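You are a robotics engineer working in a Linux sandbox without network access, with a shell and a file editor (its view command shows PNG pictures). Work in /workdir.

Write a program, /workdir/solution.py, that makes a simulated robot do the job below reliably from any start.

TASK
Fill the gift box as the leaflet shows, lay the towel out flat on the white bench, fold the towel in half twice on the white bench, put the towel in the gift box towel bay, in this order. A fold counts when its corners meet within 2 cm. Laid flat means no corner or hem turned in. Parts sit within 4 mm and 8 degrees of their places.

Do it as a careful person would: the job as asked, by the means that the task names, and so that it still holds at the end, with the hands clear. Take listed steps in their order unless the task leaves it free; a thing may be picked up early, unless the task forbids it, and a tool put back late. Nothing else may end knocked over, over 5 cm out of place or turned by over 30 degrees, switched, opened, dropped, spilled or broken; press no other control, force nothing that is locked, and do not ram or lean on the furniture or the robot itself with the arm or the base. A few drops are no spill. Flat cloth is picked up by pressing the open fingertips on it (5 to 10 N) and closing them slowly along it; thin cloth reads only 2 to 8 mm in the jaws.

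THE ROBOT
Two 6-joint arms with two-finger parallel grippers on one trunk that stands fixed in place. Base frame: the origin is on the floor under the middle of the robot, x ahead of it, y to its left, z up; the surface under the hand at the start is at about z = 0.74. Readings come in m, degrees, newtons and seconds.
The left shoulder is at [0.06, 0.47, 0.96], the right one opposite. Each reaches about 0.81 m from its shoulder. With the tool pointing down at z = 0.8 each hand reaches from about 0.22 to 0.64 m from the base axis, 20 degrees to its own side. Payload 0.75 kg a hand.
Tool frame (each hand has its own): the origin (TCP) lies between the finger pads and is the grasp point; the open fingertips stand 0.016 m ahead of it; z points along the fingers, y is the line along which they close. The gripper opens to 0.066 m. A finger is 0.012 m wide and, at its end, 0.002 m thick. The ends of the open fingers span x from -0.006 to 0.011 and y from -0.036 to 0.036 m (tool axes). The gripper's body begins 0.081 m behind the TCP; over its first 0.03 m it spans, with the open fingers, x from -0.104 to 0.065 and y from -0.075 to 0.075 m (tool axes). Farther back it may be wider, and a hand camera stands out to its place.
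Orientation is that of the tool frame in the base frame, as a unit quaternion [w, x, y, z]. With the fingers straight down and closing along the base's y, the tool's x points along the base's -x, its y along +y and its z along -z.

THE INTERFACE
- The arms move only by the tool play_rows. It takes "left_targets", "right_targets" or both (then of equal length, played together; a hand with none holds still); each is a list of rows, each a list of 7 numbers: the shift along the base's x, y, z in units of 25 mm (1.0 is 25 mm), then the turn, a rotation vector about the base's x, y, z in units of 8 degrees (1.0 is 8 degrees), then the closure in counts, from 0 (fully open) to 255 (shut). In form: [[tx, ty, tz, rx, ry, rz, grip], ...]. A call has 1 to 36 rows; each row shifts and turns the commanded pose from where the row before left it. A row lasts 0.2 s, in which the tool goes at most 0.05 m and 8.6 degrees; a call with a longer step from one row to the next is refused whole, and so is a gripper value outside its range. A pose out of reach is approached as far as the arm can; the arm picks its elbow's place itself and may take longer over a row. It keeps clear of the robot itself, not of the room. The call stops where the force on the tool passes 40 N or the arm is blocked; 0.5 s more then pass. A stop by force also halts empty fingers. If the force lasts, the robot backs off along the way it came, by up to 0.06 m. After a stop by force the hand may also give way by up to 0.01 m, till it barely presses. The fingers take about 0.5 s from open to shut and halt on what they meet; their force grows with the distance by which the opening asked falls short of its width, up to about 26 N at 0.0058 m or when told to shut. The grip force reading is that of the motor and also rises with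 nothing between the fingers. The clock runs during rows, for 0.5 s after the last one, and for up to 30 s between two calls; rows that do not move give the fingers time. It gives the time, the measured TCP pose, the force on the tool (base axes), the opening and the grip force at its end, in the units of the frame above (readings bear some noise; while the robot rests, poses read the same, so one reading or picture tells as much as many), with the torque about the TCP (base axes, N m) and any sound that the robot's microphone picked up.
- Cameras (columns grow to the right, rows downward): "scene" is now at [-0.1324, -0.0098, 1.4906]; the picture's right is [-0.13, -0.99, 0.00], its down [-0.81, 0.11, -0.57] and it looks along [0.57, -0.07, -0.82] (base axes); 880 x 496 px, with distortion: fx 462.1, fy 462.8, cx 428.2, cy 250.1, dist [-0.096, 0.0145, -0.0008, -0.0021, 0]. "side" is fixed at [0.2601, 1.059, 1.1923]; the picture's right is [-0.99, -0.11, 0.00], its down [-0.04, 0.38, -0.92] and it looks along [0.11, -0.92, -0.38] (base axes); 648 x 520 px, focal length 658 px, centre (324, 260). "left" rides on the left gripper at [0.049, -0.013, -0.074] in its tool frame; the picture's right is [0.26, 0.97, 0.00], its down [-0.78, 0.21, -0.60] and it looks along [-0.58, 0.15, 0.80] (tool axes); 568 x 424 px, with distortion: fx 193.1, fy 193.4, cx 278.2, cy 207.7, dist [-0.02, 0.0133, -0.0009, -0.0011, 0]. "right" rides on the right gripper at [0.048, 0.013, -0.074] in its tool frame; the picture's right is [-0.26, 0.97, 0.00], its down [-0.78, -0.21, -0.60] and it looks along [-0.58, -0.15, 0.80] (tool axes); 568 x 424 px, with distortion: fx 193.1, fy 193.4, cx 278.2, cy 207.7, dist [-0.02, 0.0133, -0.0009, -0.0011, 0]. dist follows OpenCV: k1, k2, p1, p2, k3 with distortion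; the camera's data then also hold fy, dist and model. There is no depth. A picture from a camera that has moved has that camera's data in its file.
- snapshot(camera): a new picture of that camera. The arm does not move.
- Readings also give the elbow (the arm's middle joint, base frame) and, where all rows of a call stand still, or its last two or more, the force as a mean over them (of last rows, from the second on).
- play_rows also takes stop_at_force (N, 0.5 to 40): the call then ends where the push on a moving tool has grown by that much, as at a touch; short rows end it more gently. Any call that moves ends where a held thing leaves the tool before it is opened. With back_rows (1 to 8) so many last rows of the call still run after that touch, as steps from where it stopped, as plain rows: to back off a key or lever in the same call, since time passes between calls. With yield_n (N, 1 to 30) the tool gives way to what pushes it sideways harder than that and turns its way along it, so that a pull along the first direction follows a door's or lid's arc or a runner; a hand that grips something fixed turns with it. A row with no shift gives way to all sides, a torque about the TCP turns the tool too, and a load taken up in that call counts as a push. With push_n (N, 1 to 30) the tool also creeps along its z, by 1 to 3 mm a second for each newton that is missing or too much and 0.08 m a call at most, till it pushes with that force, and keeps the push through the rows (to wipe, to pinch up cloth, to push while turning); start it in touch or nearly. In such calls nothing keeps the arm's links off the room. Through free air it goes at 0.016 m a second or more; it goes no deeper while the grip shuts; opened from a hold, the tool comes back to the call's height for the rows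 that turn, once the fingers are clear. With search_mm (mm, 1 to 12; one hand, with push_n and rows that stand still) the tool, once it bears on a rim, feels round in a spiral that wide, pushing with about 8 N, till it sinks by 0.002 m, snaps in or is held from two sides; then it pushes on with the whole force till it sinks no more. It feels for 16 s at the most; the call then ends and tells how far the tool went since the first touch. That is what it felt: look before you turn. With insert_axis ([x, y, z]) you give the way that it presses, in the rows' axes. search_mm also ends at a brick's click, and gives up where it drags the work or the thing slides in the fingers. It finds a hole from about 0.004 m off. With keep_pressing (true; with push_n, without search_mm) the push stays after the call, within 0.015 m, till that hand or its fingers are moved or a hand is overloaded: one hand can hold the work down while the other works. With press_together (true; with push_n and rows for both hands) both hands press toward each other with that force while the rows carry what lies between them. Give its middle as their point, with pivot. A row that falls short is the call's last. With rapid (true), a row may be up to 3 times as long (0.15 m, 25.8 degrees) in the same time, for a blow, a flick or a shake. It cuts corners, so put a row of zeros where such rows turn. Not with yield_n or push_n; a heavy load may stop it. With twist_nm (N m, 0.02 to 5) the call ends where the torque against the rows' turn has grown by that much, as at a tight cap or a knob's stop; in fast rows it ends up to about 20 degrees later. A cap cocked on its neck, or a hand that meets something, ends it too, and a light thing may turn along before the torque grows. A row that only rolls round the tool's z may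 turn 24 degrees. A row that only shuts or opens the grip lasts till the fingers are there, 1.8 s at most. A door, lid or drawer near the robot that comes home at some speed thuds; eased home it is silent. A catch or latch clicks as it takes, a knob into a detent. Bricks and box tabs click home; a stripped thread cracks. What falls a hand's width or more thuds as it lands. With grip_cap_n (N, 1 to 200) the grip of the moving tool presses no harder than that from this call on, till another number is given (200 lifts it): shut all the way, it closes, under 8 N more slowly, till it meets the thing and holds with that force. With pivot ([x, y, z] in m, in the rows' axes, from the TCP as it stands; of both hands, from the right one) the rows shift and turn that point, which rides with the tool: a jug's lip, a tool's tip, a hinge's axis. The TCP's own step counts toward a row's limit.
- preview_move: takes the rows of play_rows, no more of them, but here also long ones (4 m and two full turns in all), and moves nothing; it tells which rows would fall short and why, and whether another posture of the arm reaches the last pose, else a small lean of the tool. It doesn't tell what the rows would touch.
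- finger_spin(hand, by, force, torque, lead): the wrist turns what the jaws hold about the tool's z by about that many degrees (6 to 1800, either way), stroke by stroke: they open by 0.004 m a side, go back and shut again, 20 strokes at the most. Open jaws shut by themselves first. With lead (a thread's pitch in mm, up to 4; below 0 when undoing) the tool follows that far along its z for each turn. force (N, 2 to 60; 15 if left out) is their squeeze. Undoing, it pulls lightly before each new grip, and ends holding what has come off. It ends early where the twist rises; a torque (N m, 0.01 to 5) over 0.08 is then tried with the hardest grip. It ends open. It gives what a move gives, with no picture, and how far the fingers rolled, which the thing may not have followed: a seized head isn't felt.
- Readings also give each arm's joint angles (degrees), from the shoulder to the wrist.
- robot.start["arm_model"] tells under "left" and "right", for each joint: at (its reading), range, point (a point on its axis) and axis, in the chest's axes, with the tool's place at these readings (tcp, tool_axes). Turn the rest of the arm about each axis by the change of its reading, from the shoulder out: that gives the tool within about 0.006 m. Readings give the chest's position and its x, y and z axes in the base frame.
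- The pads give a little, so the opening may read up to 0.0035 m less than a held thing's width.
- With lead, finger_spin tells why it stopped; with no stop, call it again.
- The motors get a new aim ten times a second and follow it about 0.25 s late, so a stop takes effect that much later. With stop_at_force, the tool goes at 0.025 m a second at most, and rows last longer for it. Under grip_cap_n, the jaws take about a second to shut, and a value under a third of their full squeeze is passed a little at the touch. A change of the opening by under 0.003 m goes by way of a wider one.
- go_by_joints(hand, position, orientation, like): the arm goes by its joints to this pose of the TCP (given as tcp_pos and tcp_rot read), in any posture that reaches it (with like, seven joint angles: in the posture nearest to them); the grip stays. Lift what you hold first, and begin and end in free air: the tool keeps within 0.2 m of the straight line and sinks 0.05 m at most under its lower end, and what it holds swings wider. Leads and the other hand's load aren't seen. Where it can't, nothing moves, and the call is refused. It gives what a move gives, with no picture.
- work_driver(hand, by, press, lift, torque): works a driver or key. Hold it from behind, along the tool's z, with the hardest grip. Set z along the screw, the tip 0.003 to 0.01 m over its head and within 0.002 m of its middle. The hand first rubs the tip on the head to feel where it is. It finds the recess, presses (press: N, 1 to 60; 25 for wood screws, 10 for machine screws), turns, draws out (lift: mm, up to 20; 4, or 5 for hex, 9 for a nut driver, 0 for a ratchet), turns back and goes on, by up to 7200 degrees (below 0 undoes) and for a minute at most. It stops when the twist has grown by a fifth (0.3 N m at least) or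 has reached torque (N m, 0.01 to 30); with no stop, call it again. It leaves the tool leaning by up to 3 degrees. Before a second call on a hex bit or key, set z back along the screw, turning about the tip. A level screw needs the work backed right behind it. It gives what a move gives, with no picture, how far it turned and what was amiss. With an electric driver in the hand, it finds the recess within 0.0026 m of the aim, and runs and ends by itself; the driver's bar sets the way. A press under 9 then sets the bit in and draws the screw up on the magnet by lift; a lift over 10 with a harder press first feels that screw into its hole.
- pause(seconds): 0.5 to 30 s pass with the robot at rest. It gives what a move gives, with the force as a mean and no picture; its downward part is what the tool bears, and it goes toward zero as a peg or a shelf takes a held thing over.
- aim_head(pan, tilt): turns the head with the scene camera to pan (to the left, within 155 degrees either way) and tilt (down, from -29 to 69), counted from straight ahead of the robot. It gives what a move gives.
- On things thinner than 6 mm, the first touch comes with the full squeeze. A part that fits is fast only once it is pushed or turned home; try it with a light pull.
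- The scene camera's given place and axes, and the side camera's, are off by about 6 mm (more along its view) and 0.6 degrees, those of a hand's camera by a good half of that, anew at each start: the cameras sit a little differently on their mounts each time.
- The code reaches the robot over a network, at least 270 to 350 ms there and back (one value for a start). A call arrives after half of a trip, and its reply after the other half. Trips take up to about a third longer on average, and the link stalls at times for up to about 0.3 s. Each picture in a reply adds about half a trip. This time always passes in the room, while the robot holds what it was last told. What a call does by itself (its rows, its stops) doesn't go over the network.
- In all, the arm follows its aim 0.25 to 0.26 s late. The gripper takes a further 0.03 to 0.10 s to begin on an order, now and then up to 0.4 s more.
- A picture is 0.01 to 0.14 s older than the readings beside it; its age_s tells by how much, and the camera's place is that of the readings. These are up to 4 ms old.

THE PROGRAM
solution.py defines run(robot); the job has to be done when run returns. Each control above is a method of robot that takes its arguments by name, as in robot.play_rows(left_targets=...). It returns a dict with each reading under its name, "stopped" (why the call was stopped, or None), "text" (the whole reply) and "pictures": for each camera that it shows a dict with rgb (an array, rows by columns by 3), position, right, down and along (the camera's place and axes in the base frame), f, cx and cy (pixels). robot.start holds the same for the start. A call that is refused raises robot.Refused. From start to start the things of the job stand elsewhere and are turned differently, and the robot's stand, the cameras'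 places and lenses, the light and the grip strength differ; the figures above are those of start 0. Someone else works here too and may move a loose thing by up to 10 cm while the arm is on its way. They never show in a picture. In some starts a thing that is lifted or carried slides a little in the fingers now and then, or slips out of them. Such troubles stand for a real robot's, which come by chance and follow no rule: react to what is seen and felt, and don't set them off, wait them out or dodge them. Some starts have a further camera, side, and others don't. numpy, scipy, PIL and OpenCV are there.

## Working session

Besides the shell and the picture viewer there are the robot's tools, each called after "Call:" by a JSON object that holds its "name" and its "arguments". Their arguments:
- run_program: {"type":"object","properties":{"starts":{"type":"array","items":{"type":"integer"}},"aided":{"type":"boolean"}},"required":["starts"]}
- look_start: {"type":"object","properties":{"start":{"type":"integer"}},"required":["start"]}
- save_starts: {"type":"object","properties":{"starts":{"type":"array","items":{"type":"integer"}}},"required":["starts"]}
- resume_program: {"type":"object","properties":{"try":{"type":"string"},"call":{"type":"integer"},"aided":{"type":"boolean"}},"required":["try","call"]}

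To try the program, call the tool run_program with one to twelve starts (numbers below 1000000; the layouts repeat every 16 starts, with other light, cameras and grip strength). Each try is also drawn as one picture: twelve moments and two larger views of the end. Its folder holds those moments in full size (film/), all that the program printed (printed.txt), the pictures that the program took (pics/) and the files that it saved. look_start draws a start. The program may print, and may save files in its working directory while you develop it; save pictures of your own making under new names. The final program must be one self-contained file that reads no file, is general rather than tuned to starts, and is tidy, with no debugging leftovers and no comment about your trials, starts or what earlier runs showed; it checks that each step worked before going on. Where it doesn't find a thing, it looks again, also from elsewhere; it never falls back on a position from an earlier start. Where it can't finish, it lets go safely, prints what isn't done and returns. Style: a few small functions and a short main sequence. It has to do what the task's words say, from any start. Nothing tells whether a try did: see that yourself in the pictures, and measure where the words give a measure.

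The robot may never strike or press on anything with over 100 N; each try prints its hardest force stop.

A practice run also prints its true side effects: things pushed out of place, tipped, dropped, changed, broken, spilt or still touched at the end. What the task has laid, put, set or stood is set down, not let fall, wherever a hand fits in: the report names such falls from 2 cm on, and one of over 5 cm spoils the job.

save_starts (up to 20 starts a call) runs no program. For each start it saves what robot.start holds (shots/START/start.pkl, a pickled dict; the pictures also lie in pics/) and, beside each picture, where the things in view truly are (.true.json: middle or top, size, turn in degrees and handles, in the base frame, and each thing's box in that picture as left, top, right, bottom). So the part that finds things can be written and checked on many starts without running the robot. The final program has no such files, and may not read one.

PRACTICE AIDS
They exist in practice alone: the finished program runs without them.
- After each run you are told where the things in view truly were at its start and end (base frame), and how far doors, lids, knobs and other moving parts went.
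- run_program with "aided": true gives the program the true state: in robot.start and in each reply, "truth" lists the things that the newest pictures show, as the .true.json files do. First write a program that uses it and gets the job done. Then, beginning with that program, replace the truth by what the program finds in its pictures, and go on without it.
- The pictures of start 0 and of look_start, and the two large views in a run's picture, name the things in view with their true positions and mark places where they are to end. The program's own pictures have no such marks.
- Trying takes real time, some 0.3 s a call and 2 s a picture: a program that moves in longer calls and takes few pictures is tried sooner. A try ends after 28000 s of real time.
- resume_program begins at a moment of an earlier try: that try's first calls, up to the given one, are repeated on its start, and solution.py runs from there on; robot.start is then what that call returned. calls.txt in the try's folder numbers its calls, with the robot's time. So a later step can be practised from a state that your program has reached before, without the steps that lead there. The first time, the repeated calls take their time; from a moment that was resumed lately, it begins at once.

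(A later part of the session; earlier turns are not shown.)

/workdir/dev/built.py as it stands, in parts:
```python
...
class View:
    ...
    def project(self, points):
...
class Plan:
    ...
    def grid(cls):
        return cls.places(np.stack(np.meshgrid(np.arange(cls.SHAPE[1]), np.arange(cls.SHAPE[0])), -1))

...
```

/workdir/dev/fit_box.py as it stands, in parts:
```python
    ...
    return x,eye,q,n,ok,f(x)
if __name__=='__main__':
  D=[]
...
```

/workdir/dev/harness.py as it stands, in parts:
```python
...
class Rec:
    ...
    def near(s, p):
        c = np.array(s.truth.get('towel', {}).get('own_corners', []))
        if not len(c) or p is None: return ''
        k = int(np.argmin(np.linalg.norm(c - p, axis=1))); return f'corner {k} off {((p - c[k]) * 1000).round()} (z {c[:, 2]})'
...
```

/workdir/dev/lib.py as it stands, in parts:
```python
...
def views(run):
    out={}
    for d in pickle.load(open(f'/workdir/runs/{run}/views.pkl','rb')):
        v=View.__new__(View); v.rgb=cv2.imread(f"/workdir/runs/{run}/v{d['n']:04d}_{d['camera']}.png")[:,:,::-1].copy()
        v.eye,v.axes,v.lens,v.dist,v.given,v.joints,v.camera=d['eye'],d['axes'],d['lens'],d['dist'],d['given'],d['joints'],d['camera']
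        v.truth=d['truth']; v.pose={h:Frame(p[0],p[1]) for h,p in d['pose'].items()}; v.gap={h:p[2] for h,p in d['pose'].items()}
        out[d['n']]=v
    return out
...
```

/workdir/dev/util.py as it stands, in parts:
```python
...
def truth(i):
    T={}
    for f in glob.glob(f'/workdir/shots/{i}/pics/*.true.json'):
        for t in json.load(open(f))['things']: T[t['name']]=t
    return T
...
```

```bash
cd /workdir; for s in 1 2 7 9 11; do echo "=== $s"; sed -n '/checkpoint p7/,$p' runs/040_start$s/printed.txt | grep -vE "^   \[[0-9]+ (scene|left|right)\]|touch|tip |rough" | cut -c1-210 > /tmp/t$s.txt; wc -l /tmp/t$s.txt; done; cat /tmp/t2.txt
```

```text
=== 1
140 /tmp/t1.txt
=== 2
74 /tmp/t2.txt
=== 7
102 /tmp/t7.txt
=== 9
136 /tmp/t9.txt
=== 11
97 /tmp/t11.txt
== checkpoint p7 call 227 t=374.1 real=503
== checkpoint done0_229 call 229 t=378.4 real=509
STEP spread_towel
  heap left [0.515 0.326 0.764] 0.0082
  tray (array([0.005, 0.005, 0.   ]), 4.0000000000000036)
  tray gap 0.0026
== checkpoint room call 251 t=437.5 real=632
   [call 257 stopped: stopped in row 9 (left hand): the held thing left the tool; the commanded pose is now the  ]
  heap left [0.409 0.045 0.764] 0.0082
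  took 0.0025 0.4021923076923082 0.0082
  took 0.0041 0.4288333333333334 0.0025
  took 0.003 0.44987500000000036 0.004
== checkpoint diag call 298 t=534.8 real=923
== checkpoint crown call 301 t=546.1 real=962
  ear left [0.314 0.298 0.742] -60 1.0 0.099 corner 3 off [-1.  7. -4.] (z [0.777 0.744 0.741 0.746])
  ear right [0.319 0.048 0.742] 60 1.0 -0.002 corner 1 off [ 0.  4. -2.] (z [0.777 0.744 0.741 0.746])
  corner left [ 2. -5.  0.] 1.0 corner 3 off [ 1.  3. -4.] (z [0.777 0.744 0.743 0.746])
  scoop [('left', 0.0026)]
== checkpoint done1_316 call 316 t=579.7 real=1042
  corners [[0.543, 0.377], [0.521, -0.066], [0.27, -0.058], [0.285, 0.369]] [1.0, 1.0, 1.0, 1.0] 0 [12.  2. -5.  7.]
  truth ([[0.268, -0.06, 0.743], [0.517, -0.069, 0.743], [0.539, 0.367, 0.743], [0.284, 0.36, 0.753]], 1.0)
STEP fold_lengthwise
  corner left [ -5. -11.   0.] 1.0 corner 3 off [ -3.  -2. -11.] (z [0.743 0.743 0.743 0.753])
  corner right [-2. -2.  0.] 1.0 corner 0 off [-0.  0. -1.] (z [0.743 0.743 0.743 0.753])
  scoop [('left', 0.0025), ('right', 0.0024)]
  corner left [  2. -16.   0.] 1.0 corner 2 off [ 5.  2. -1.] (z [0.854 0.743 0.743 0.852])
  corner right [7. 5. 0.] 1.0 corner 1 off [ 4.  0. -1.] (z [0.854 0.743 0.743 0.852])
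  goal ['corner 2 off [ 5.  2. -1.] (z [0.854 0.743 0.743 0.852])', 'corner 1 off [ 4.  0. -1.] (z [0.854 0.743 0.743 0.852])']
  misses [5, 6] [array([0.435, 0.334, 0.749]), array([ 0.414, -0.053,  0.749])] ([[0.417, -0.075, 0.761], [0.433, -0.074, 0.743], [0.449, 0.356, 0.743], [0.44, 0.356, 0.762]], 0.52)
  corner left [  7. -11.   0.] 1.0 corner 2 off [ 6.  0. -1.] (z [0.853 0.743 0.743 0.852])
  corner right [ -0. -12.   0.] 1.0 corner 1 off [ 5.  1. -1.] (z [0.853 0.743 0.743 0.852])
  goal ['corner 2 off [ 6.  0. -1.] (z [0.853 0.743 0.743 0.852])', 'corner 1 off [ 5.  1. -1.] (z [0.853 0.743 0.743 0.852])']
  misses [5, 3] [array([0.419, 0.323, 0.749]), array([ 0.4  , -0.064,  0.749])] ([[0.402, -0.086, 0.761], [0.416, -0.086, 0.743], [0.432, 0.345, 0.743], [0.422, 0.345, 0.762]], 0.51)
  corner left [  6. -11.   0.] 1.0 corner 2 off [ 5.  1. -1.] (z [0.854 0.743 0.743 0.854])
  corner right [ -0. -10.   0.] 1.0 corner 1 off [ 4.  1. -1.] (z [0.854 0.743 0.743 0.854])
  goal ['corner 2 off [ 5.  1. -1.] (z [0.854 0.743 0.743 0.854])', 'corner 1 off [ 4.  1. -1.] (z [0.854 0.743 0.743 0.854])']
  misses [2, 2] [array([0.408, 0.313, 0.749]), array([ 0.39 , -0.073,  0.748])] ([[0.392, -0.096, 0.761], [0.405, -0.095, 0.743], [0.418, 0.337, 0.743], [0.411, 0.336, 0.762]], 0.51)
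   towel [[0.393, -0.103, 0.755], [0.394, -0.096, 0.743], [0.409, 0.334, 0.743], [0.413, 0.333, 0.75]] 0.51 gaps 0.0323 0.0325
   towel [[0.393, -0.103, 0.755], [0.394, -0.096, 0.743], [0.409, 0.334, 0.743], [0.413, 0.333, 0.75]] 0.51 gaps 0.0323 0.0325
pairs {'10': [1.0, 7.0, -12.0], '32': [4.0, -1.0, 7.0]}
== checkpoint done2_350 call 350 t=644.2 real=1220
  corners [[0.417, 0.345], [0.402, -0.101], [0.268, -0.094], [0.29, 0.351]] [1.0, 1.0, 1.0, 1.0] 0 [14.  9. 14.  2.]
  truth ([[0.393, -0.103, 0.755], [0.394, -0.096, 0.743], [0.409, 0.334, 0.743], [0.413, 0.333, 0.75]], 0.51)
STEP fold_across
  corner left [  5. -12.   0.] 1.0 corner 3 off [ 9. -1. -6.] (z [0.755 0.743 0.743 0.75 ])
  scoop [('left', 0.0044)]
  goal ['corner 1 off [ 6. -5.  1.] (z [0.755 0.743 0.912 0.922])']
  misses [7] [array([ 0.357, -0.014,  0.76 ])] ([[0.401, -0.037, 0.751], [0.401, -0.03, 0.743], [0.388, -0.019, 0.764], [0.394, -0.031, 0.768]], 0.26)
  goal ['corner 1 off [ 7. -3.  1.] (z [0.753 0.743 0.913 0.92 ])']
  misses [5] [array([ 0.361, -0.004,  0.76 ])] ([[0.403, -0.026, 0.752], [0.403, -0.021, 0.743], [0.392, -0.009, 0.763], [0.397, -0.023, 0.767]], 0.26)
  goal ['corner 1 off [ 7. -2.  1.] (z [0.753 0.743 0.913 0.919])']
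  misses [4] [array([ 0.362, -0.004,  0.76 ])] ([[0.406, -0.024, 0.75], [0.406, -0.018, 0.743], [0.393, -0.009, 0.763], [0.399, -0.023, 0.767]], 0.26)
   towel [[0.402, -0.017, 0.75], [0.403, -0.011, 0.743], [0.395, -0.005, 0.761], [0.399, -0.022, 0.756]] 0.26 gaps 0.0322 0.0325
pairs {'10': [1.0, 6.0, -7.0], '20': [-7.0, 12.0, 11.0], '21': [-8.0, 6.0, 18.0], '30': [-3.0, -5.0, 6.0], '31': [-4.0, -11.0, 13.0], '32': [4.0, -17.0, -5.0]}
== checkpoint done3_373 call 373 t=705.7 real=1430
  corners [[0.426, 0.204], [0.406, -0.017], [0.274, -0.006], [0.283, 0.208]] [1.0, 1.0, 1.0, 0.99] 0 [ 6.  7. -1. 18.]
  truth ([[0.402, -0.017, 0.75], [0.403, -0.011, 0.743], [0.395, -0.005, 0.761], [0.399, -0.022, 0.756]], 0.26)
STEP stow_towel
  corner right [-3. -3.  0.] 1.0 corner 0 off [ 1. -3. -2.] (z [0.75  0.743 0.761 0.756])
  scoop [('right', 0.008)]
   towel [[0.377, -0.226, 1.081], [0.382, -0.201, 0.914], [0.354, -0.235, 1.087], [0.368, -0.23, 1.097]] 0.1 gaps 0.0322 0.0074
   towel [[0.565, -0.261, 0.758], [0.421, -0.219, 0.747], [0.54, -0.265, 0.772], [0.551, -0.26, 0.779]] 0.26 gaps 0.0322 0.008
pairs {'20': [-25.0, -4.0, 14.0], '30': [-14.0, 1.0, 21.0], '32': [11.0, 5.0, 7.0]}
   towel [[0.569, -0.265, 0.747], [0.418, -0.22, 0.747], [0.554, -0.265, 0.759], [0.57, -0.265, 0.755]] 0.26 gaps 0.0322 0.0236
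pairs {'20': [-15.0, 0.0, 12.0], '30': [1.0, 0.0, 8.0], '32': [16.0, 0.0, -4.0]}
== checkpoint done4_389 call 389 t=748.4 real=1543
  in bay -0.14406497589719525 0.008205781974686873 -0.11439170597982543 0.11300114019876643 [0.149 0.226] ([[0.569, -0.265, 0.747], [0.418, -0.22, 0.747], [0.554, -0.265, 0.759], [0.57, -0.265, 0.755]], 0.26)
  tray (array([0.   , 0.005, 0.   ]), 0.0)
  tray gap 0.0026
   towel [[0.569, -0.265, 0.747], [0.418, -0.22, 0.747], [0.554, -0.265, 0.759], [0.57, -0.265, 0.755]] 0.26 gaps 0.0296 0.0236
FINAL pairs {'20': [-15.0, 0.0, 12.0], '30': [1.0, 0.0, 8.0], '32': [16.0, 0.0, -4.0]} [(array([ 0.6,  0.1, -1. ]), 0), (array([-0.3,  0.9, -1. ]), 0), (array([ 1.3, -0.6, -1. ]), 0), (array([19.4,  1.5, -2. ])
end t=774.1 real=1575

                                                                                                                                                                                                                  
```

```bash
cd /workdir; cat /tmp/t1.txt | cut -c1-190 | grep -vE "^  (corner |goal)"
```

```text
== checkpoint p7 call 181 t=321.4 real=428
== checkpoint done0_183 call 183 t=325.2 real=433
STEP spread_towel
  heap left [0.435 0.219 0.764] 0.0079
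  tray (array([0.01, 0.01, 0.  ]), 5.999999999999999)
  tray gap 0.0024
== checkpoint room call 205 t=382.6 real=551
  heap left [0.382 0.113 0.764] 0.009
  took 0.0024 0.29178571428571365 0.0081
  took 0.0 0.4347790697674415 0.0024
  took 0.0033 0.43493902439024534 0.0024
  took 0.0031 0.4422647058823532 0.0031
  took 0.0022 0.3941363636363626 0.0031
  took 0.0024 0.4515250000000003 0.0022
== checkpoint diag call 292 t=570.0 real=1100
== checkpoint crown call 295 t=581.6 real=1132
  ear left [0.313 0.321 0.742] -67 1.0 0.006 corner 1 off [-0.  9. -1.] (z [0.76  0.743 0.743 0.743])
  ear right [0.383 0.108 0.742] 90 0.38 0.002 corner 3 off [-29.  78.  -1.] (z [0.76  0.743 0.743 0.743])
spread towel: the towel's upper corner is not to be seen
 296
== checkpoint done0_300 call 300 t=591.5 real=1153
STEP spread_towel
== checkpoint room call 301 t=591.5 real=1155
  heap left [0.517 0.368 0.764] 0.0042
  took 0.0024 0.4270000000000004 0.0042
  took 0.0044 0.42323770491803203 0.0024
  took 0.0024 0.42216666666666725 0.0042
  took 0.0022 0.3867142857142851 0.0024
  took 0.0024 0.46340000000000026 0.0022
== checkpoint diag call 376 t=752.2 real=1722
== checkpoint crown call 379 t=763.6 real=1756
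  ear left [0.291 0.289 0.742] -56 1.0 0.1 corner 1 off [-1.  7. -1.] (z [0.774 0.743 0.765 0.743])
  ear right [0.301 0.06  0.742] 58 1.0 0.002 corner 3 off [-1.  3. -1.] (z [0.774 0.743 0.765 0.743])
  scoop [('left', 0.0029)]
== checkpoint done1_394 call 394 t=800.6 real=1834
  corners [[0.546, 0.387], [0.546, -0.059], [0.286, -0.058], [0.29, 0.381]] [1.0, 1.0, 1.0, 1.0] 0 [14. 10.  7.  6.]
  truth ([[0.541, 0.374, 0.743], [0.285, 0.371, 0.749], [0.282, -0.058, 0.743], [0.534, -0.063, 0.75]], 1.0)
STEP fold_lengthwise
  scoop [('left', 0.0026), ('right', 0.0026)]
  misses [5, -1] [array([0.427, 0.354, 0.749]), array([ 0.433, -0.034,  0.75 ])] ([[0.436, 0.373, 0.743], [0.42, 0.375, 0.761], [0.433, -0.058, 0.76], [0.442, -0.058, 0.743]], 0.52)
  misses [4, 0] [array([0.415, 0.353, 0.75 ]), array([ 0.428, -0.033,  0.751])] ([[0.423, 0.374, 0.743], [0.408, 0.374, 0.761], [0.427, -0.057, 0.76], [0.438, -0.056, 0.743]], 0.51)
   towel [[0.41, 0.375, 0.743], [0.409, 0.376, 0.755], [0.428, -0.062, 0.754], [0.425, -0.057, 0.747]] 0.51 gaps 0.0326 0.0317
   towel [[0.41, 0.375, 0.743], [0.409, 0.376, 0.755], [0.428, -0.062, 0.754], [0.425, -0.057, 0.747]] 0.51 gaps 0.0326 0.0317
pairs {'10': [-1.0, 1.0, 12.0], '32': [-3.0, 5.0, -7.0]}
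== checkpoint done2_421 call 421 t=856.9 real=1967
  corners [[0.417, 0.389], [0.437, -0.06], [0.305, -0.058], [0.284, 0.378]] [1.0, 1.0, 1.0, 1.0] 0 [18.  7.  4.  9.]
  truth ([[0.41, 0.375, 0.743], [0.409, 0.376, 0.755], [0.428, -0.062, 0.754], [0.425, -0.057, 0.747]], 0.51)
STEP fold_across
  scoop [('left', 0.004)]
  misses [11] [array([ 0.391, -0.023,  0.762])] ([[0.411, -0.02, 0.78], [0.423, -0.03, 0.775], [0.434, -0.041, 0.755], [0.431, -0.037, 0.747]], 0.27)
  misses [11] [array([ 0.392, -0.014,  0.756])] ([[0.417, -0.016, 0.773], [0.424, -0.022, 0.768], [0.438, -0.031, 0.753], [0.434, -0.027, 0.746]], 0.27)
  misses [9] [array([ 0.396, -0.024,  0.758])] ([[0.423, -0.026, 0.773], [0.427, -0.032, 0.77], [0.442, -0.038, 0.754], [0.439, -0.034, 0.747]], 0.27)
  misses [2] [array([ 0.398, -0.033,  0.759])] ([[0.423, -0.034, 0.774], [0.429, -0.042, 0.771], [0.44, -0.041, 0.752], [0.436, -0.037, 0.745]], 0.26)
   towel [[0.426, -0.03, 0.771], [0.43, -0.044, 0.758], [0.438, -0.034, 0.749], [0.434, -0.031, 0.744]] 0.26 gaps 0.0319 0.0317
pairs {'10': [4.0, -14.0, -13.0], '20': [12.0, -4.0, -22.0], '21': [8.0, 10.0, -9.0], '30': [8.0, -1.0, -27.0], '31': [4.0, 13.0, -14.0], '32': [-4.0, 3.0, -5.0]}
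== checkpoint done3_448 call 448 t=935.1 real=2204
  corners [[0.447, 0.187], [0.447, -0.041], [0.309, -0.039], [0.301, 0.177]] [1.0, 0.94, 0.98, 0.99] 0 [11. 14.  0. 21.]
  truth ([[0.426, -0.03, 0.771], [0.43, -0.044, 0.758], [0.438, -0.034, 0.749], [0.434, -0.031, 0.744]], 0.26)
STEP stow_towel
  scoop [('right', 0.0075)]
   towel [[0.333, -0.258, 1.084], [0.352, -0.254, 1.09], [0.35, -0.246, 1.068], [0.337, -0.217, 0.913]] 0.1 gaps 0.0319 0.0073
   towel [[0.52, -0.271, 0.776], [0.531, -0.258, 0.77], [0.538, -0.258, 0.747], [0.409, -0.221, 0.753]] 0.26 gaps 0.0319 0.0079
pairs {'10': [11.0, 13.0, -6.0], '20': [18.0, 13.0, -29.0], '21': [7.0, 0.0, -23.0]}
   towel [[0.527, -0.261, 0.767], [0.543, -0.257, 0.755], [0.536, -0.258, 0.747], [0.409, -0.22, 0.753]] 0.27 gaps 0.0319 0.0242
pairs {'10': [16.0, 4.0, -12.0], '20': [9.0, 3.0, -20.0], '21': [-7.0, -1.0, -8.0]}
== checkpoint done4_464 call 464 t=979.5 real=2315
  in bay -0.15038563829108084 0.021905853518596217 -0.1151164673616822 0.11012093499248986 [0.169 0.228] ([[0.527, -0.261, 0.767], [0.543, -0.257, 0.755], [0.536, -0.258, 0.747], [0.409, -0.
STEP spread_towel
== checkpoint room call 465 t=979.5 real=2318
   [call 471 stopped: stopped in row 7 (right hand): the held thing left the tool; the commanded pose is now the ]
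  heap right [ 0.528 -0.294  0.764] 0.0097
  took 0.0088 0.2424999999999986 0.009
  took 0.0024 0.33356249999999865 0.0057
  took 0.0024 0.43763636363636416 0.0024
  took 0.0022 0.46321428571428624 0.0024
== checkpoint diag call 526 t=1120.3 real=2844
== checkpoint crown call 529 t=1131.8 real=2885
  ear left [0.279 0.306 0.742] -59 1.0 -0.0 corner 2 off [-1.  7. -1.] (z [0.744 0.759 0.743 0.767])
  ear right [0.334 0.021 0.742] 84 0.67 -0.001 corner 0 off [-30. -23.  -2.] (z [0.744 0.759 0.743 0.767])
spread towel: the towel's upper corner is not to be seen
 530
== checkpoint done0_534 call 534 t=1142.2 real=2913
STEP spread_towel
== checkpoint room call 535 t=1142.2 real=2917
  heap left [0.472 0.391 0.764] 0.0044
  took 0.0029 0.44085294117647067 0.0044
  took 0.0 0.43638888888888916 0.0029
  took 0.0 0.4363529411764713 0.0029
  took 0.0 0.43616666666666704 0.0029
  took 0.0024 0.4362608695652177 0.0029
  took 0.0024 0.4663000000000004 0.0024
== checkpoint diag call 618 t=1312.5 real=3391
== checkpoint crown call 621 t=1323.9 real=3426
  ear left [0.286 0.266 0.742] -51 1.0 -0.002 corner 2 off [ 0.  8. -2.] (z [0.743 0.776 0.744 0.741])
  ear right [0.3   0.044 0.742] 62 1.0 0.083 corner 0 off [-0.  2. -1.] (z [0.743 0.776 0.744 0.741])
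  scoop [('right', 0.0024)]
== checkpoint done1_636 call 636 t=1360.0 real=3527
  corners [[0.513, 0.386], [0.533, -0.065], [0.297, -0.066], [0.29, 0.375]] [1.0, 1.0, 1.0, 1.0] 0 [ 19. -14.   9. -27.]
  truth ([[0.293, -0.067, 0.743], [0.494, -0.069, 0.743], [0.476, 0.369, 0.743], [0.286, 0.366, 0.744]], 0.89)
STEP spread_towel
== checkpoint room call 637 t=1360.0 real=3530
  heap left [0.47  0.34  0.764] 0.004
  took 0.0026 0.4159230769230772 0.0037
  took 0.002 0.41858064516129123 0.0026
  took 0.002 0.4540312500000009 0.002
== checkpoint diag call 684 t=1469.4 real=3866
== checkpoint crown call 687 t=1481.0 real=3903
  ear left [0.377 0.256 0.742] -69 0.6 -0.005 corner 3 off [ 1. 33. -4.] (z [0.742 0.743 0.757 0.746])
  ear right [0.316 0.046 0.742] 61 1.0 0.0 corner 1 off [ 1.  2. -1.] (z [0.742 0.743 0.757 0.746])
spread towel: the towel's upper corner is not to be seen
 688
Traceback (most recent call last):
  File "solution.py", line 1925, in run
    try: experiment(robot, bench, extra)
  File "solution.py", line 1949, in experiment
    do_job(robot, bench)
  File "solution.py", line 1866, in do_job
    pack_towel(robot, bench)
  File "solution.py", line 1851, in pack_towel
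    raise Trouble("gave up on the towel")
<run_path>.Trouble: gave up on the towel
end t=1485.9 real=3920

                                                                                                                                                                                              
```

```bash
cd /workdir; cat /tmp/t9.txt | cut -c1-190 | grep -vE "^  (corner |goal)" | head -120
```

```text
== checkpoint p7 call 240 t=438.7 real=532
== checkpoint done0_242 call 242 t=442.9 real=537
STEP spread_towel
  heap left [0.36  0.427 0.764] 0.0044
  tray (array([-0.01,  0.01,  0.  ]), 6.0)
  tray gap 0.0026
== checkpoint room call 264 t=510.4 real=685
  heap left [0.354 0.018 0.764] 0.0125
  took 0.0 0.23403571428571324 0.0122
  took 0.0018 0.2499999999999989 0.0122
  took 0.0026 0.42725714285714256 0.0018
  took 0.0023 0.4660000000000005 0.0026
== checkpoint diag call 323 t=629.7 real=1145
== checkpoint crown call 326 t=641.3 real=1180
  ear left [0.318 0.325 0.742] -60 1.0 0.002 corner 3 off [-3. 12. -7.] (z [0.769 0.743 0.777 0.749])
  ear right [0.287 0.074 0.742] 63 1.0 0.079 corner 1 off [-2.  7. -1.] (z [0.769 0.743 0.777 0.749])
  scoop [('right', 0.0023)]
== checkpoint done1_341 call 341 t=675.7 real=1286
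  corners [[0.528, 0.408], [0.544, -0.034], [0.287, -0.03], [0.28, 0.401]] [1.0, 1.0, 1.0, 1.0] 0 [11.  6. -2. -1.]
  truth ([[0.543, -0.044, 0.743], [0.286, -0.036, 0.747], [0.283, 0.391, 0.743], [0.532, 0.394, 0.743]], 1.0)
STEP fold_lengthwise
  scoop [('left', 0.0026), ('right', 0.0029)]
  misses [2, 7] [array([0.422, 0.378, 0.751]), array([ 0.433, -0.01 ,  0.749])] ([[0.453, -0.036, 0.743], [0.436, -0.037, 0.765], [0.431, 0.386, 0.761], [0.444, 0.395, 0.743]], 0.52)
  misses [3, 4] [array([0.413, 0.381, 0.75 ]), array([ 0.428, -0.005,  0.749])] ([[0.445, -0.035, 0.743], [0.43, -0.032, 0.765], [0.423, 0.389, 0.76], [0.436, 0.397, 0.743]], 0.52)
  misses [1, 4] [array([0.412, 0.385, 0.75 ]), array([ 0.426, -0.002,  0.749])] ([[0.442, -0.032, 0.743], [0.428, -0.029, 0.764], [0.421, 0.393, 0.76], [0.433, 0.401, 0.743]], 0.52)
   towel [[0.433, -0.034, 0.743], [0.435, -0.032, 0.757], [0.424, 0.404, 0.754], [0.421, 0.402, 0.743]] 0.51 gaps 0.032 0.032
   towel [[0.433, -0.034, 0.743], [0.435, -0.032, 0.757], [0.424, 0.404, 0.754], [0.421, 0.402, 0.743]] 0.51 gaps 0.032 0.032
pairs {'10': [2.0, 2.0, 14.0], '32': [-3.0, -2.0, -11.0]}
== checkpoint done2_376 call 376 t=736.8 real=1484
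  corners [[0.426, 0.418], [0.442, -0.023], [0.309, -0.026], [0.295, 0.414]] [1.0, 1.0, 1.0, 1.0] 0 [10.  8.  8.  6.]
  truth ([[0.433, -0.034, 0.743], [0.435, -0.032, 0.757], [0.424, 0.404, 0.754], [0.421, 0.402, 0.743]], 0.51)
STEP fold_across
  scoop [('left', 0.0057)]
  misses [5] [array([ 0.392, -0.014,  0.756])] ([[0.436, -0.039, 0.743], [0.438, -0.037, 0.755], [0.436, -0.029, 0.765], [0.427, -0.017, 0.773]], 0.26)
  misses [10] [array([ 0.393, -0.025,  0.757])] ([[0.435, -0.054, 0.743], [0.436, -0.052, 0.756], [0.437, -0.037, 0.767], [0.433, 0.122, 0.759]], 0.3)
  misses [4] [array([ 0.394, -0.041,  0.756])] ([[0.436, -0.063, 0.743], [0.438, -0.061, 0.754], [0.437, -0.053, 0.768], [0.363, 0.131, 0.76]], 0.3)
   towel [[0.434, -0.058, 0.743], [0.437, -0.057, 0.749], [0.438, -0.053, 0.755], [0.363, 0.133, 0.761]] 0.3 gaps 0.0325 0.032
pairs {'10': [3.0, 1.0, 6.0], '20': [4.0, 5.0, 12.0], '21': [1.0, 4.0, 6.0]}
== checkpoint done3_399 call 399 t=805.2 real=1652
  corners [[0.458, 0.191], [0.442, -0.048], [0.31, -0.053], [0.299, 0.16]] [1.0, 1.0, 1.0, 0.96] 24 [24.  7. -3. 37.]
  truth ([[0.434, -0.058, 0.743], [0.437, -0.057, 0.749], [0.438, -0.053, 0.755], [0.363, 0.133, 0.761]], 0.3)
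STEP spread_towel
== checkpoint room call 400 t=805.2 real=1656
  heap left [0.412 0.17  0.764] 0.0044
  took 0.0 0.3584000000000003 0.0044
  took 0.0026 0.35649999999999915 0.0044
  took 0.0 0.4662500000000007 0.0026
  took 0.0023 0.4750000000000004 0.0026
== checkpoint diag call 457 t=922.1 real=2004
== checkpoint crown call 460 t=933.4 real=2035
  ear left [0.278 0.333 0.742] -58 1.0 -0.0 corner 2 off [-4. 11. -1.] (z [0.744 0.754 0.743 0.75 ])
  ear right [0.326 0.088 0.742] 64 1.0 0.094 corner 0 off [-2.  7. -2.] (z [0.744 0.754 0.743 0.75 ])
  scoop [('right', 0.0026)]
== checkpoint done1_475 call 475 t=971.6 real=2134
  corners [[0.558, 0.406], [0.514, -0.033], [0.293, -0.023], [0.296, 0.412]] [1.0, 1.0, 1.0, 1.0] 0 [  9. -28.   3.  12.]
  truth ([[0.291, -0.028, 0.747], [0.479, -0.031, 0.743], [0.555, 0.393, 0.753], [0.3, 0.403, 0.746]], 0.96)
STEP spread_towel
== checkpoint room call 476 t=971.6 real=2138
  heap right [0.324 0.005 0.764] 0.0044
  took 0.0026 0.4035322580645163 0.0044
  took 0.0031 0.4164999999999992 0.0026
  took 0.0021 0.4228461538461543 0.0031
  took 0.0023 0.45900000000000074 0.0021
== checkpoint diag call 537 t=1101.7 real=2493
== checkpoint crown call 540 t=1113.3 real=2531
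  ear left [0.323 0.34  0.742] -65 1.0 0.1 corner 3 off [-4. 11. -4.] (z [0.763 0.743 0.762 0.746])
  ear right [0.317 0.096 0.742] 56 1.0 -0.001 corner 1 off [-1.  6. -1.] (z [0.763 0.743 0.762 0.746])
  scoop [('left', 0.0031)]
== checkpoint done1_555 call 555 t=1150.0 real=2657
  corners [[0.556, 0.408], [0.543, -0.032], [0.288, -0.024], [0.301, 0.409]] [1.0, 1.0, 1.0, 1.0] 0 [8. 5. 1. 5.]
  truth ([[0.286, -0.031, 0.744], [0.54, -0.042, 0.744], [0.56, 0.396, 0.743], [0.303, 0.396, 0.752]], 1.0)
STEP fold_lengthwise
  scoop [('left', 0.0023), ('right', 0.0026)]
  misses [4, 2] [array([0.43 , 0.377, 0.749]), array([ 0.421, -0.008,  0.75 ])] ([[0.427, -0.039, 0.751], [0.434, -0.038, 0.746], [0.454, 0.393, 0.743], [0.44, 0.392, 0.764]], 0.51)
   towel [[0.426, -0.047, 0.752], [0.429, -0.04, 0.744], [0.444, 0.39, 0.743], [0.447, 0.388, 0.75]] 0.51 gaps 0.0322 0.0317
   towel [[0.426, -0.047, 0.752], [0.429, -0.04, 0.744], [0.444, 0.39, 0.743], [0.447, 0.388, 0.75]] 0.51 gaps 0.0322 0.0317
pairs {'10': [3.0, 7.0, -8.0], '32': [3.0, -2.0, 7.0]}
== checkpoint done2_576 call 576 t=1194.2 real=2790
  corners [[0.445, 0.402], [0.43, -0.04], [0.302, -0.027], [0.319, 0.41]] [1.0, 1.0, 1.0, 1.0] 0 [10.  4.  5.  2.]
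  truth ([[0.426, -0.047, 0.752], [0.429, -0.04, 0.744], [0.444, 0.39, 0.743], [0.447, 0.388, 0.75]], 0.51)
STEP fold_across
  scoop [('left', 0.0042)]
  misses [6] [array([ 0.382, -0.016,  0.757])] ([[0.431, -0.044, 0.751], [0.433, -0.037, 0.745], [0.412, -0.02, 0.779], [0.424, -0.035, 0.769]], 0.27)
  misses [3] [array([ 0.387, -0.011,  0.757])] ([[0.434, -0.036, 0.752], [0.436, -0.03, 0.745], [0.418, -0.014, 0.777], [0.429, -0.028, 0.769]], 0.27)
   towel [[0.43, -0.033, 0.75], [0.433, -0.026, 0.744], [0.425, -0.018, 0.767], [0.428, -0.031, 0.757]] 0.26 gaps 0.0317 0.0317
pairs {'10': [3.0, 7.0, -6.0], '20': [-5.0, 15.0, 17.0], '21': [-8.0, 8.0, 23.0], '30': [-2.0, 2.0, 7.0], '31': [-5.0, -5.0, 13.0], '32': [3.0, -13.0, -10.0]}
== checkpoint done3_595 call 595 t=1243.7 real=2939
  corners [[0.46, 0.195], [0.433, -0.027], [0.304, -0.011], [0.319, 0.201]] [1.0, 1.0, 1.0, 1.0] 0 [ 7.  6. -3. 16.]
  truth ([[0.43, -0.033, 0.75], [0.433, -0.026, 0.744], [0.425, -0.018, 0.767], [0.428, -0.031, 0.757]], 0.26)
STEP stow_towel
  scoop [('right', 0.0078)]
   towel [[0.436, -0.131, 1.095], [0.432, -0.116, 0.92], [0.416, -0.134, 1.1], [0.427, -0.133, 1.101]] 0.1 gaps 0.0317 0.0068
   towel [[0.608, -0.22, 0.764], [0.491, -0.134, 0.748], [0.58, -0.214, 0.779], [0.591, -0.213, 0.776]] 0.25 gaps 0.0317 0.0068
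pairs {'20': [-28.0, 6.0, 15.0], '30': [-17.0, 7.0, 12.0], '32': [11.0, 1.0, -3.0]}
   towel [[0.617, -0.231, 0.747], [0.489, -0.134, 0.747], [0.6, -0.222, 0.762], [0.61, -0.229, 0.755]] 0.27 gaps 0.0317 0.0239
pairs {'20': [-17.0, 9.0, 15.0], '30': [-7.0, 2.0, 8.0], '32': [10.0, -7.0, -7.0]}
Traceback (most recent call last):
  File "solution.py", line 1925, in run
    try: experiment(robot, bench, extra)
  File "solution.py", line 1949, in experiment
    do_job(robot, bench)
  File "solution.py", line 1866, in do_job
    pack_towel(robot, bench)
  File "solution.py", line 1851, in pack_towel
    raise Trouble("gave up on the towel")
<run_path>.Trouble: gave up on the towel
end t=1280.2 real=3039

                                                                                                                                                                                              
```

```bash
cd /workdir; for s in 7 11; do echo == $s; cat /tmp/t$s.txt | cut -c1-170 | grep -vE "^  (corner |goal|truth)|checkpoint (room|diag)|File|^    |towel \[\[" ; done
```

```text
== 7
== checkpoint p7 call 210 t=387.8 real=487
== checkpoint done0_212 call 212 t=392.4 real=494
STEP spread_towel
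  heap left [0.54  0.442 0.764] 0.0083
  tray (array([0.   , 0.005, 0.   ]), 2.0)
  tray gap 0.0026
  heap left [0.429 0.068 0.764] 0.0066
  took 0.0 0.2682445652173924 0.0066
  took 0.0 0.2709999999999986 0.0066
  took 0.0 0.27100000000000035 0.0066
  took 0.0 0.2709999999999999 0.0066
  took 0.0 0.27099999999999835 0.0066
  took 0.0 0.2713471074380134 0.0066
spread towel: two opposite corners of the towel could not be found
 315
== checkpoint done0_320 call 320 t=623.4 real=1085
STEP spread_towel
  heap left [0.429 0.083 0.764] 0.0162
  took 0.0 0.22649999999999904 0.0158
  took 0.0 0.23234285714285674 0.0158
  took 0.0043 0.246999999999999 0.0158
  took 0.0023 0.4423000000000007 0.0043
spread towel: a pose is out of the right arm's reach
 388
== checkpoint done0_393 call 393 t=773.3 real=1593
STEP spread_towel
  tray (array([ 0.   , -0.005,  0.   ]), 0.0)
spread towel: a pose is out of the left arm's reach
 397
== checkpoint done0_399 call 399 t=783.9 real=1609
STEP spread_towel
  heap right [0.317 0.018 0.764] 0.0
  heap left [0.314 0.055 0.764] 0.0059
  took 0.0 0.33003571428571354 0.0053
  took 0.0 0.3308333333333324 0.0053
  took 0.0 0.33024999999999904 0.0053
  took 0.0 0.33045454545454467 0.0053
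  took 0.0 0.3299999999999994 0.0053
  took 0.0 0.3301428571428564 0.0053
spread towel: two opposite corners of the towel could not be found
 493
   [call 494 stopped: stopped in row 21 (left hand): the force on the tool passed its limit at 40 N (the reading ]
== checkpoint done0_498 call 498 t=940.0 real=2030
STEP spread_towel
  heap left [0.349 0.138 0.764] 0.0116
  took 0.0 0.29368292682926644 0.0112
  took 0.0 0.2937282608695637 0.0112
  took 0.0 0.29499999999999926 0.0112
  took 0.0 0.29499999999999904 0.0112
  took 0.0 0.2949999999999988 0.0112
  took 0.0 0.29499999999999904 0.0112
spread towel: two opposite corners of the towel could not be found
 581
== checkpoint done0_586 call 586 t=1077.8 real=2503
STEP spread_towel
  heap left [0.459 0.103 0.764] 0.0079
  took 0.001 0.22029999999999905 0.0076
  took 0.0023 0.2261874999999991 0.0076
  took 0.0023 0.40760714285714217 0.0023
  took 0.0 0.4315000000000003 0.0023
  took 0.0 0.4387000000000003 0.0023
  took 0.0 0.4384375000000007 0.0023
spread towel: two opposite corners of the towel could not be found
 673
While freeing the hands: the towel would be out of the left arm's reach
== checkpoint done0_676 call 676 t=1231.4 real=3090
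STEP spread_towel
  heap right [ 0.299 -0.     0.764] 0.0
  heap right [ 0.334 -0.023  0.764] 0.0
  heap left [0.415 0.089 0.764] 0.0106
  took 0.0023 0.35066666666666535 0.0086
  took 0.0026 0.4587142857142862 0.0023
== checkpoint crown call 737 t=1364.8 real=3427
  ear left [0.257 0.315 0.742] -72 0.53 0.0 corner 3 off [ 17.  33. -24.] (z [0.976 0.904 0.958 0.766])
  ear right [0.35  0.15  0.742] 82 1.0 0.008 corner 1 off [  43.  -18. -162.] (z [0.976 0.904 0.958 0.766])
spread towel: the towel's upper corner is not to be seen
 738
== checkpoint done0_743 call 743 t=1374.6 real=3460
STEP spread_towel
spread towel: the towel could not be taken hold of
 747
Traceback (most recent call last):
<run_path>.Trouble: gave up on the towel
end t=1379.7 real=3476

== 11
== checkpoint p7 call 208 t=353.6 real=442
== checkpoint done0_210 call 210 t=356.5 real=447
STEP spread_towel
  heap left [0.338 0.266 0.764] 0.0112
  tray (array([-0.005, -0.01 ,  0.   ]), 0.0)
  tray gap 0.0026
  tray (array([-0.01, -0.01,  0.  ]), 0.0)
  tray gap 0.0026
  tray (array([-0.01, -0.01,  0.  ]), 0.0)
  tray gap 0.0026
spread towel: the tray could not be slid to its place
 250
== checkpoint done0_251 call 251 t=456.6 real=613
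STEP spread_towel
  tray (array([-0.01, -0.01,  0.  ]), 0.0)
  tray gap 0.0026
  tray (array([-0.01, -0.01,  0.  ]), 0.0)
  tray gap 0.0026
  heap right [ 0.369 -0.045  0.764] 0.0086
  took 0.0037 0.27579999999999916 0.0081
  took 0.0029 0.4239868421052626 0.0037
  took 0.0048 0.2838653846153827 0.0029
  took 0.0015 0.27959999999999896 0.0048
  took 0.0029 0.42880000000000074 0.0015
  took 0.0018 0.43168750000000045 0.0029
spread towel: two opposite corners of the towel could not be found
 362
While freeing the hands: the towel would be out of the right arm's reach
== checkpoint done0_365 call 365 t=692.9 real=1256
STEP spread_towel
   [call 372 stopped: stopped in row 7 (left hand): the held thing left the tool; the commanded pose is now the  ]
  heap left [ 0.294 -0.002  0.764] 0.0128
  took 0.0029 0.30349999999999877 0.0125
  took 0.0 0.4331500000000006 0.0026
  took 0.0 0.43483333333333385 0.0026
  took 0.0 0.43506250000000046 0.0026
  took 0.0 0.43342857142857194 0.0026
  took 0.0026 0.43857142857142895 0.0026
spread towel: two opposite corners of the towel could not be found
 450
While freeing the hands: the towel would be out of the left arm's reach
== checkpoint done0_453 call 453 t=842.2 real=1720
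STEP spread_towel
  heap left [0.312 0.057 0.764] 0.0073
  took 0.0022 0.33896153846153765 0.0073
  took 0.0 0.44396153846153896 0.0024
  took 0.0 0.44212500000000066 0.0024
  took 0.0 0.44237500000000074 0.0024
  took 0.0 0.44250000000000045 0.0024
  took 0.0 0.44250000000000034 0.0024
spread towel: two opposite corners of the towel could not be found
 536
While freeing the hands: the towel would be out of the right arm's reach
== checkpoint done0_539 call 539 t=988.5 real=2165
STEP spread_towel
  heap left [0.357 0.113 0.764] 0.0
  heap left [0.369 0.015 0.764] 0.0079
spread towel: a pose is out of the right arm's reach
 566
== checkpoint done0_571 call 571 t=1059.5 real=2338
STEP spread_towel
  heap left [0.319 0.085 0.764] 0.0077
spread towel: a pose is out of the right arm's reach
 585
== checkpoint done0_590 call 590 t=1088.4 real=2393
STEP spread_towel
  heap right [ 0.321 -0.007  0.764] 0.0
  heap left [0.417 0.113 0.764] 0.0
  heap left [0.322 0.12  0.764] 0.0007
  heap left [0.282 0.183 0.764] 0.0092
spread towel: a pose is out of the right arm's reach
 643
== checkpoint done0_648 call 648 t=1192.5 real=2652
STEP spread_towel
  heap left [0.297 0.16  0.764] 0.0046
spread towel: a pose is out of the right arm's reach
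 665
Traceback (most recent call last):
<run_path>.Trouble: gave up on the towel
end t=1227.1 real=2752
```

```bash
cd /workdir; sed -n '/checkpoint room/,$p' runs/040_start7/printed.txt | head -34 | cut -c1-170; echo; sed -n '/checkpoint done0_453/,$p' runs/040_start11/printed.txt | head -48 | cut -c1-170; cat dev/m.py; cat dev/lib.py
```

```text
== checkpoint room call 235 t=461.4 real=628
   [236 scene]
   [238 left]
  touch [(np.float64(12.7), np.float64(9.5))]
  heap left [0.429 0.068 0.764] 0.0066
   [244 scene]
  rough [0.392 0.039 1.074]
   [246 right]
  tip [ 0.397 -0.005  1.1  ] corner 0 off [ -6. -18.  -9.] (z [1.109 1.352 1.357 1.121])
   [248 right]
  tip [0.369 0.012 1.106] corner 0 off [-34.  -1.  -3.] (z [1.109 1.353 1.358 1.121])
   [250 right]
  tip [0.369 0.012 1.106] corner 0 off [-34.  -1.  -3.] (z [1.109 1.353 1.358 1.121])
   [252 right]
  tip [0.369 0.012 1.106] corner 0 off [-34.  -1.  -3.] (z [1.109 1.353 1.358 1.121])
  took 0.0 0.2682445652173924 0.0066
   [256 scene]
  rough [0.393 0.038 1.08 ]
   [258 right]
  tip [ 0.4   -0.002  1.101] corner 0 off [  0. -20.  -8.] (z [1.109 1.352 1.357 1.121])
   [260 right]
  tip [0.37  0.011 1.104] corner 0 off [-30.  -7.  -5.] (z [1.109 1.352 1.357 1.121])
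   [262 right]
  tip [0.37  0.011 1.104] corner 0 off [-31.  -7.  -5.] (z [1.109 1.352 1.357 1.121])
   [264 right]
  tip [0.37  0.011 1.104] corner 0 off [-31.  -7.  -5.] (z [1.109 1.352 1.357 1.121])
  took 0.0 0.2709999999999986 0.0066
   [268 scene]
  rough [0.393 0.038 1.075]
   [270 right]
  tip [ 0.399 -0.004  1.099] corner 0 off [ -3. -23. -10.] (z [1.109 1.352 1.357 1.12 ])
   [272 right]
  tip [0.368 0.011 1.104] corner 0 off [-33.  -8.  -5.] (z [1.109 1.352 1.356 1.12 ])
   [274 right]

== checkpoint done0_453 call 453 t=842.2 real=1720
STEP spread_towel
   [454 scene]
== checkpoint room call 454 t=842.2 real=1723
   [455 scene]
   [457 left]
  touch [(np.float64(6.7), np.float64(11.8))]
  heap left [0.312 0.057 0.764] 0.0073
   [463 scene]
  rough [0.39  0.038 1.092]
   [465 right]
  tip [0.526 0.022 1.015] corner 2 off [ 54.  49. -12.] (z [1.375 1.163 1.027 1.14 ])
   [467 right]
  tip [ 0.471 -0.029  1.033] corner 2 off [-3. -3.  5.] (z [1.375 1.163 1.028 1.14 ])
   [469 right]
  tip [ 0.471 -0.029  1.033] corner 2 off [-2. -3.  5.] (z [1.375 1.163 1.028 1.141])
   [471 right]
  tip [ 0.471 -0.029  1.033] corner 2 off [-3. -3.  5.] (z [1.375 1.163 1.028 1.141])
  took 0.0022 0.33896153846153765 0.0073
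   [477 scene]
  rough [0.393 0.041 0.979]
   [479 left]
  tip [0.395 0.113 0.975] corner 0 off [25. 10. 14.] (z [0.961 1.042 1.414 1.229])
   [481 left]
  tip [0.395 0.113 0.975] corner 0 off [24.  9. 14.] (z [0.961 1.042 1.415 1.229])
   [483 left]
  tip [0.395 0.113 0.975] corner 0 off [23.  9. 14.] (z [0.961 1.042 1.415 1.229])
   [485 left]
  tip [0.395 0.113 0.975] corner 0 off [24. 10. 14.] (z [0.961 1.042 1.415 1.229])
  took 0.0 0.44396153846153896 0.0024
   [489 scene]
  rough [0.392 0.042 0.98 ]
   [491 left]
  tip [0.502 0.005 0.976] corner 1 off [ 97.   8. -65.] (z [0.961 1.041 1.415 1.229])
   [493 left]
  tip [0.392 0.123 0.978] corner 0 off [22. 19. 17.] (z [0.961 1.042 1.414 1.229])
   [495 left]
  tip [0.392 0.123 0.978] corner 0 off [20. 16. 17.] (z [0.961 1.042 1.414 1.229])
   [497 left]
  tip [0.392 0.123 0.978] corner 0 off [21. 17. 17.] (z [0.961 1.042 1.414 1.229])
  took 0.0 0.44212500000000066 0.0024
   [501 scene]
  rough [0.392 0.043 0.98 ]
   [503 left]
  tip [0.502 0.004 0.973] corner 1 off [100.   7. -68.] (z [0.96  1.041 1.414 1.229])
   [505 left]
  tip [0.392 0.123 0.977] corner 0 off [23. 19. 17.] (z [0.96  1.041 1.414 1.229])
   [507 left]
"""m.py run cols scale n1 n2[:x0,y0,x1,y1] ... -> v/a.png"""
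import sys,glob,cv2,numpy as np,os
from util import grid
run=sorted(glob.glob(f'/workdir/runs/{sys.argv[1]}*'))[-1]; cols=int(sys.argv[2]); sc=float(sys.argv[3]); ims=[]
if os.path.exists('/workdir/v/a.png'): os.remove('/workdir/v/a.png')
names=sys.argv[4:] or [os.path.basename(f)[1:5] for f in sorted(glob.glob(run+'/v0*.png'))]
for a in names:
    n,*c=a.split(':'); im=cv2.imread(glob.glob(f'{run}/v{int(n):04d}_*.png')[0])
    if c: x0,y0,x1,y1=map(int,c[0].split(',')); im=im[y0:y1,x0:x1]
    im=cv2.resize(im,None,fx=sc,fy=sc,interpolation=cv2.INTER_AREA if sc<1 else cv2.INTER_CUBIC)
    im=np.clip(255*(im/255.)**0.8,0,255).astype(np.uint8); cv2.putText(im,str(int(n)),(3,14),0,0.5,(0,255,255),1); ims.append(im)
cv2.imwrite('/workdir/v/a.png',grid(ims,cols))
import glob, sys, types, json, pickle
sys.path.insert(0,'/workdir/dev')
import util
from util import load, truth, save, grid
_src=''.join(open(f).read() for f in sorted(glob.glob('/workdir/src/*.py')))
open('/workdir/dev/built.py','w').write(_src)
from built import *
np.set_printoptions(precision=3,suppress=True,linewidth=170)
NAMES={'blue':'shampoo bottle','green':'body wash bottle','pink':'lotion bottle','yellow':'bath oil bottle','purple':'bath salt jar','white':'hand cream jar','orange':'candle tin'}
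def scene_pic(i): return load(sorted(glob.glob(f'/workdir/runs/003_start{i}/pics/*scene.png'))[1])
K={k.name:k for k in LEAFLET}
def views(run):
    out={}
    for d in pickle.load(open(f'/workdir/runs/{run}/views.pkl','rb')):
        v=View.__new__(View); v.rgb=cv2.imread(f"/workdir/runs/{run}/v{d['n']:04d}_{d['camera']}.png")[:,:,::-1].copy()
        v.eye,v.axes,v.lens,v.dist,v.given,v.joints,v.camera=d['eye'],d['axes'],d['lens'],d['dist'],d['given'],d['joints'],d['camera']
        v.truth=d['truth']; v.pose={h:Frame(p[0],p[1]) for h,p in d['pose'].items()}; v.gap={h:p[2] for h,p in d['pose'].items()}
        out[d['n']]=v
    return out
def zoom(view,centre,half,scale,marks=()):
    x,y=int(centre[0])-half,int(centre[1])-half
    M=np.array([[scale,0,-(x-0.5)*scale-0.5],[0,scale,-(y-0.5)*scale-0.5]],float)
    im=cv2.warpAffine(view.rgb,M,(2*half*scale,2*half*scale),flags=cv2.INTER_CUBIC)
    for px,col in marks:
        for p in np.reshape(px,(-1,2)):
            q=M@[p[0],p[1],1]
            if np.abs(q).max()<9999: cv2.circle(im,(int(round(q[0])),int(round(q[1]))),1,col,-1)
    return im
```

```bash
cd /workdir; cat > dev/t9.py <<'E'
from lib import *
import sys
def show(run, ns, extra=None, sc=0.8):
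    V=views(run); ims=[]
    for n in ns:
        v=V[n]; im=np.clip(255*(v.rgb/255.)**0.8,0,255).astype(np.uint8).copy()
        c=np.array(v.truth['towel']['own_corners'])
        for k,p in enumerate(v.project(c)):
            if np.abs(p).max()<3000: cv2.circle(im,tuple(int(x) for x in p),3,(255,0,0),-1); cv2.putText(im,str(k),(int(p[0])+4,int(p[1])),0,0.5,(255,0,0),1)
        if extra is not None:
            p=v.project(np.array(extra)); cv2.circle(im,tuple(int(x) for x in p),3,(255,255,0),-1)
        if v.camera=='scene': im=im[30:454,130:698]
        ims.append(cv2.resize(im,None,fx=sc,fy=sc,interpolation=cv2.INTER_AREA)[:,:,::-1])
    return ims
if __name__=='__main__':
    ims=show('040_start7',[244,246,248,252],[0.369,0.012,1.106],0.65)+show('040_start11',[477,479,481,485],[0.395,0.113,0.975],0.65)
    cv2.imwrite('/workdir/v/a.png',grid(ims,4))
E
cd dev; python3 t9.py
```

```text
(no output)
```

View /workdir/v/a.png

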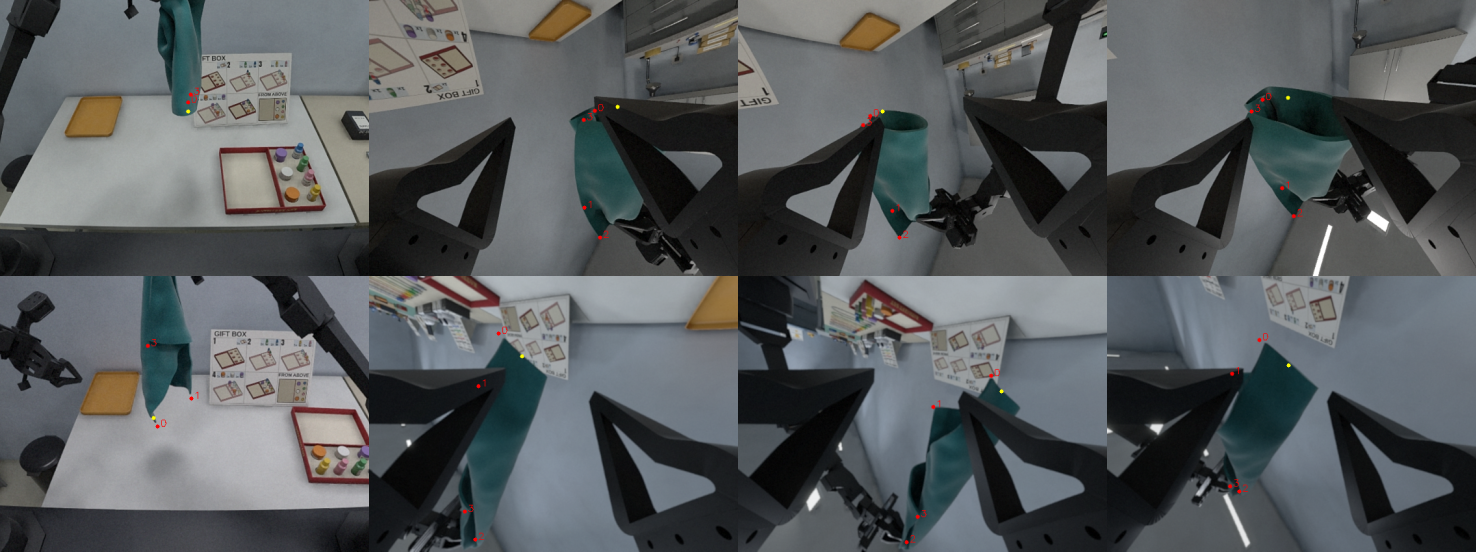

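```bash
cd /workdir/dev; cat > t10.py <<'E'
from t9 import *
ims=[]
for run,ns in (('040_start1',[296,380,530,622,688,636,394]),('040_start9',[327,461,475,541,555])):
    V=views(run)
    for n in ns:
        v=V[n]; im=np.clip(255*(v.rgb/255.)**0.8,0,255).astype(np.uint8).copy()
        c=np.array(v.truth['towel']['own_corners'])
        for k,p in enumerate(v.project(c)):
            cv2.circle(im,tuple(int(x) for x in p),2,(255,0,0),-1)
        p=v.project([0.41,0.16,0.74]).astype(int); im=im[p[1]-75:p[1]+75,p[0]-135:p[0]+135]
        im=cv2.resize(im,None,fx=1.4,fy=1.4,interpolation=cv2.INTER_CUBIC)[:,:,::-1].copy(); cv2.putText(im,f'{run[-1]}:{n}',(3,14),0,0.5,(0,0,255),1); ims.append(im)
cv2.imwrite('/workdir/v/a.png',grid(ims,4))
E
python3 t10.py
```

```text
(no output)
```

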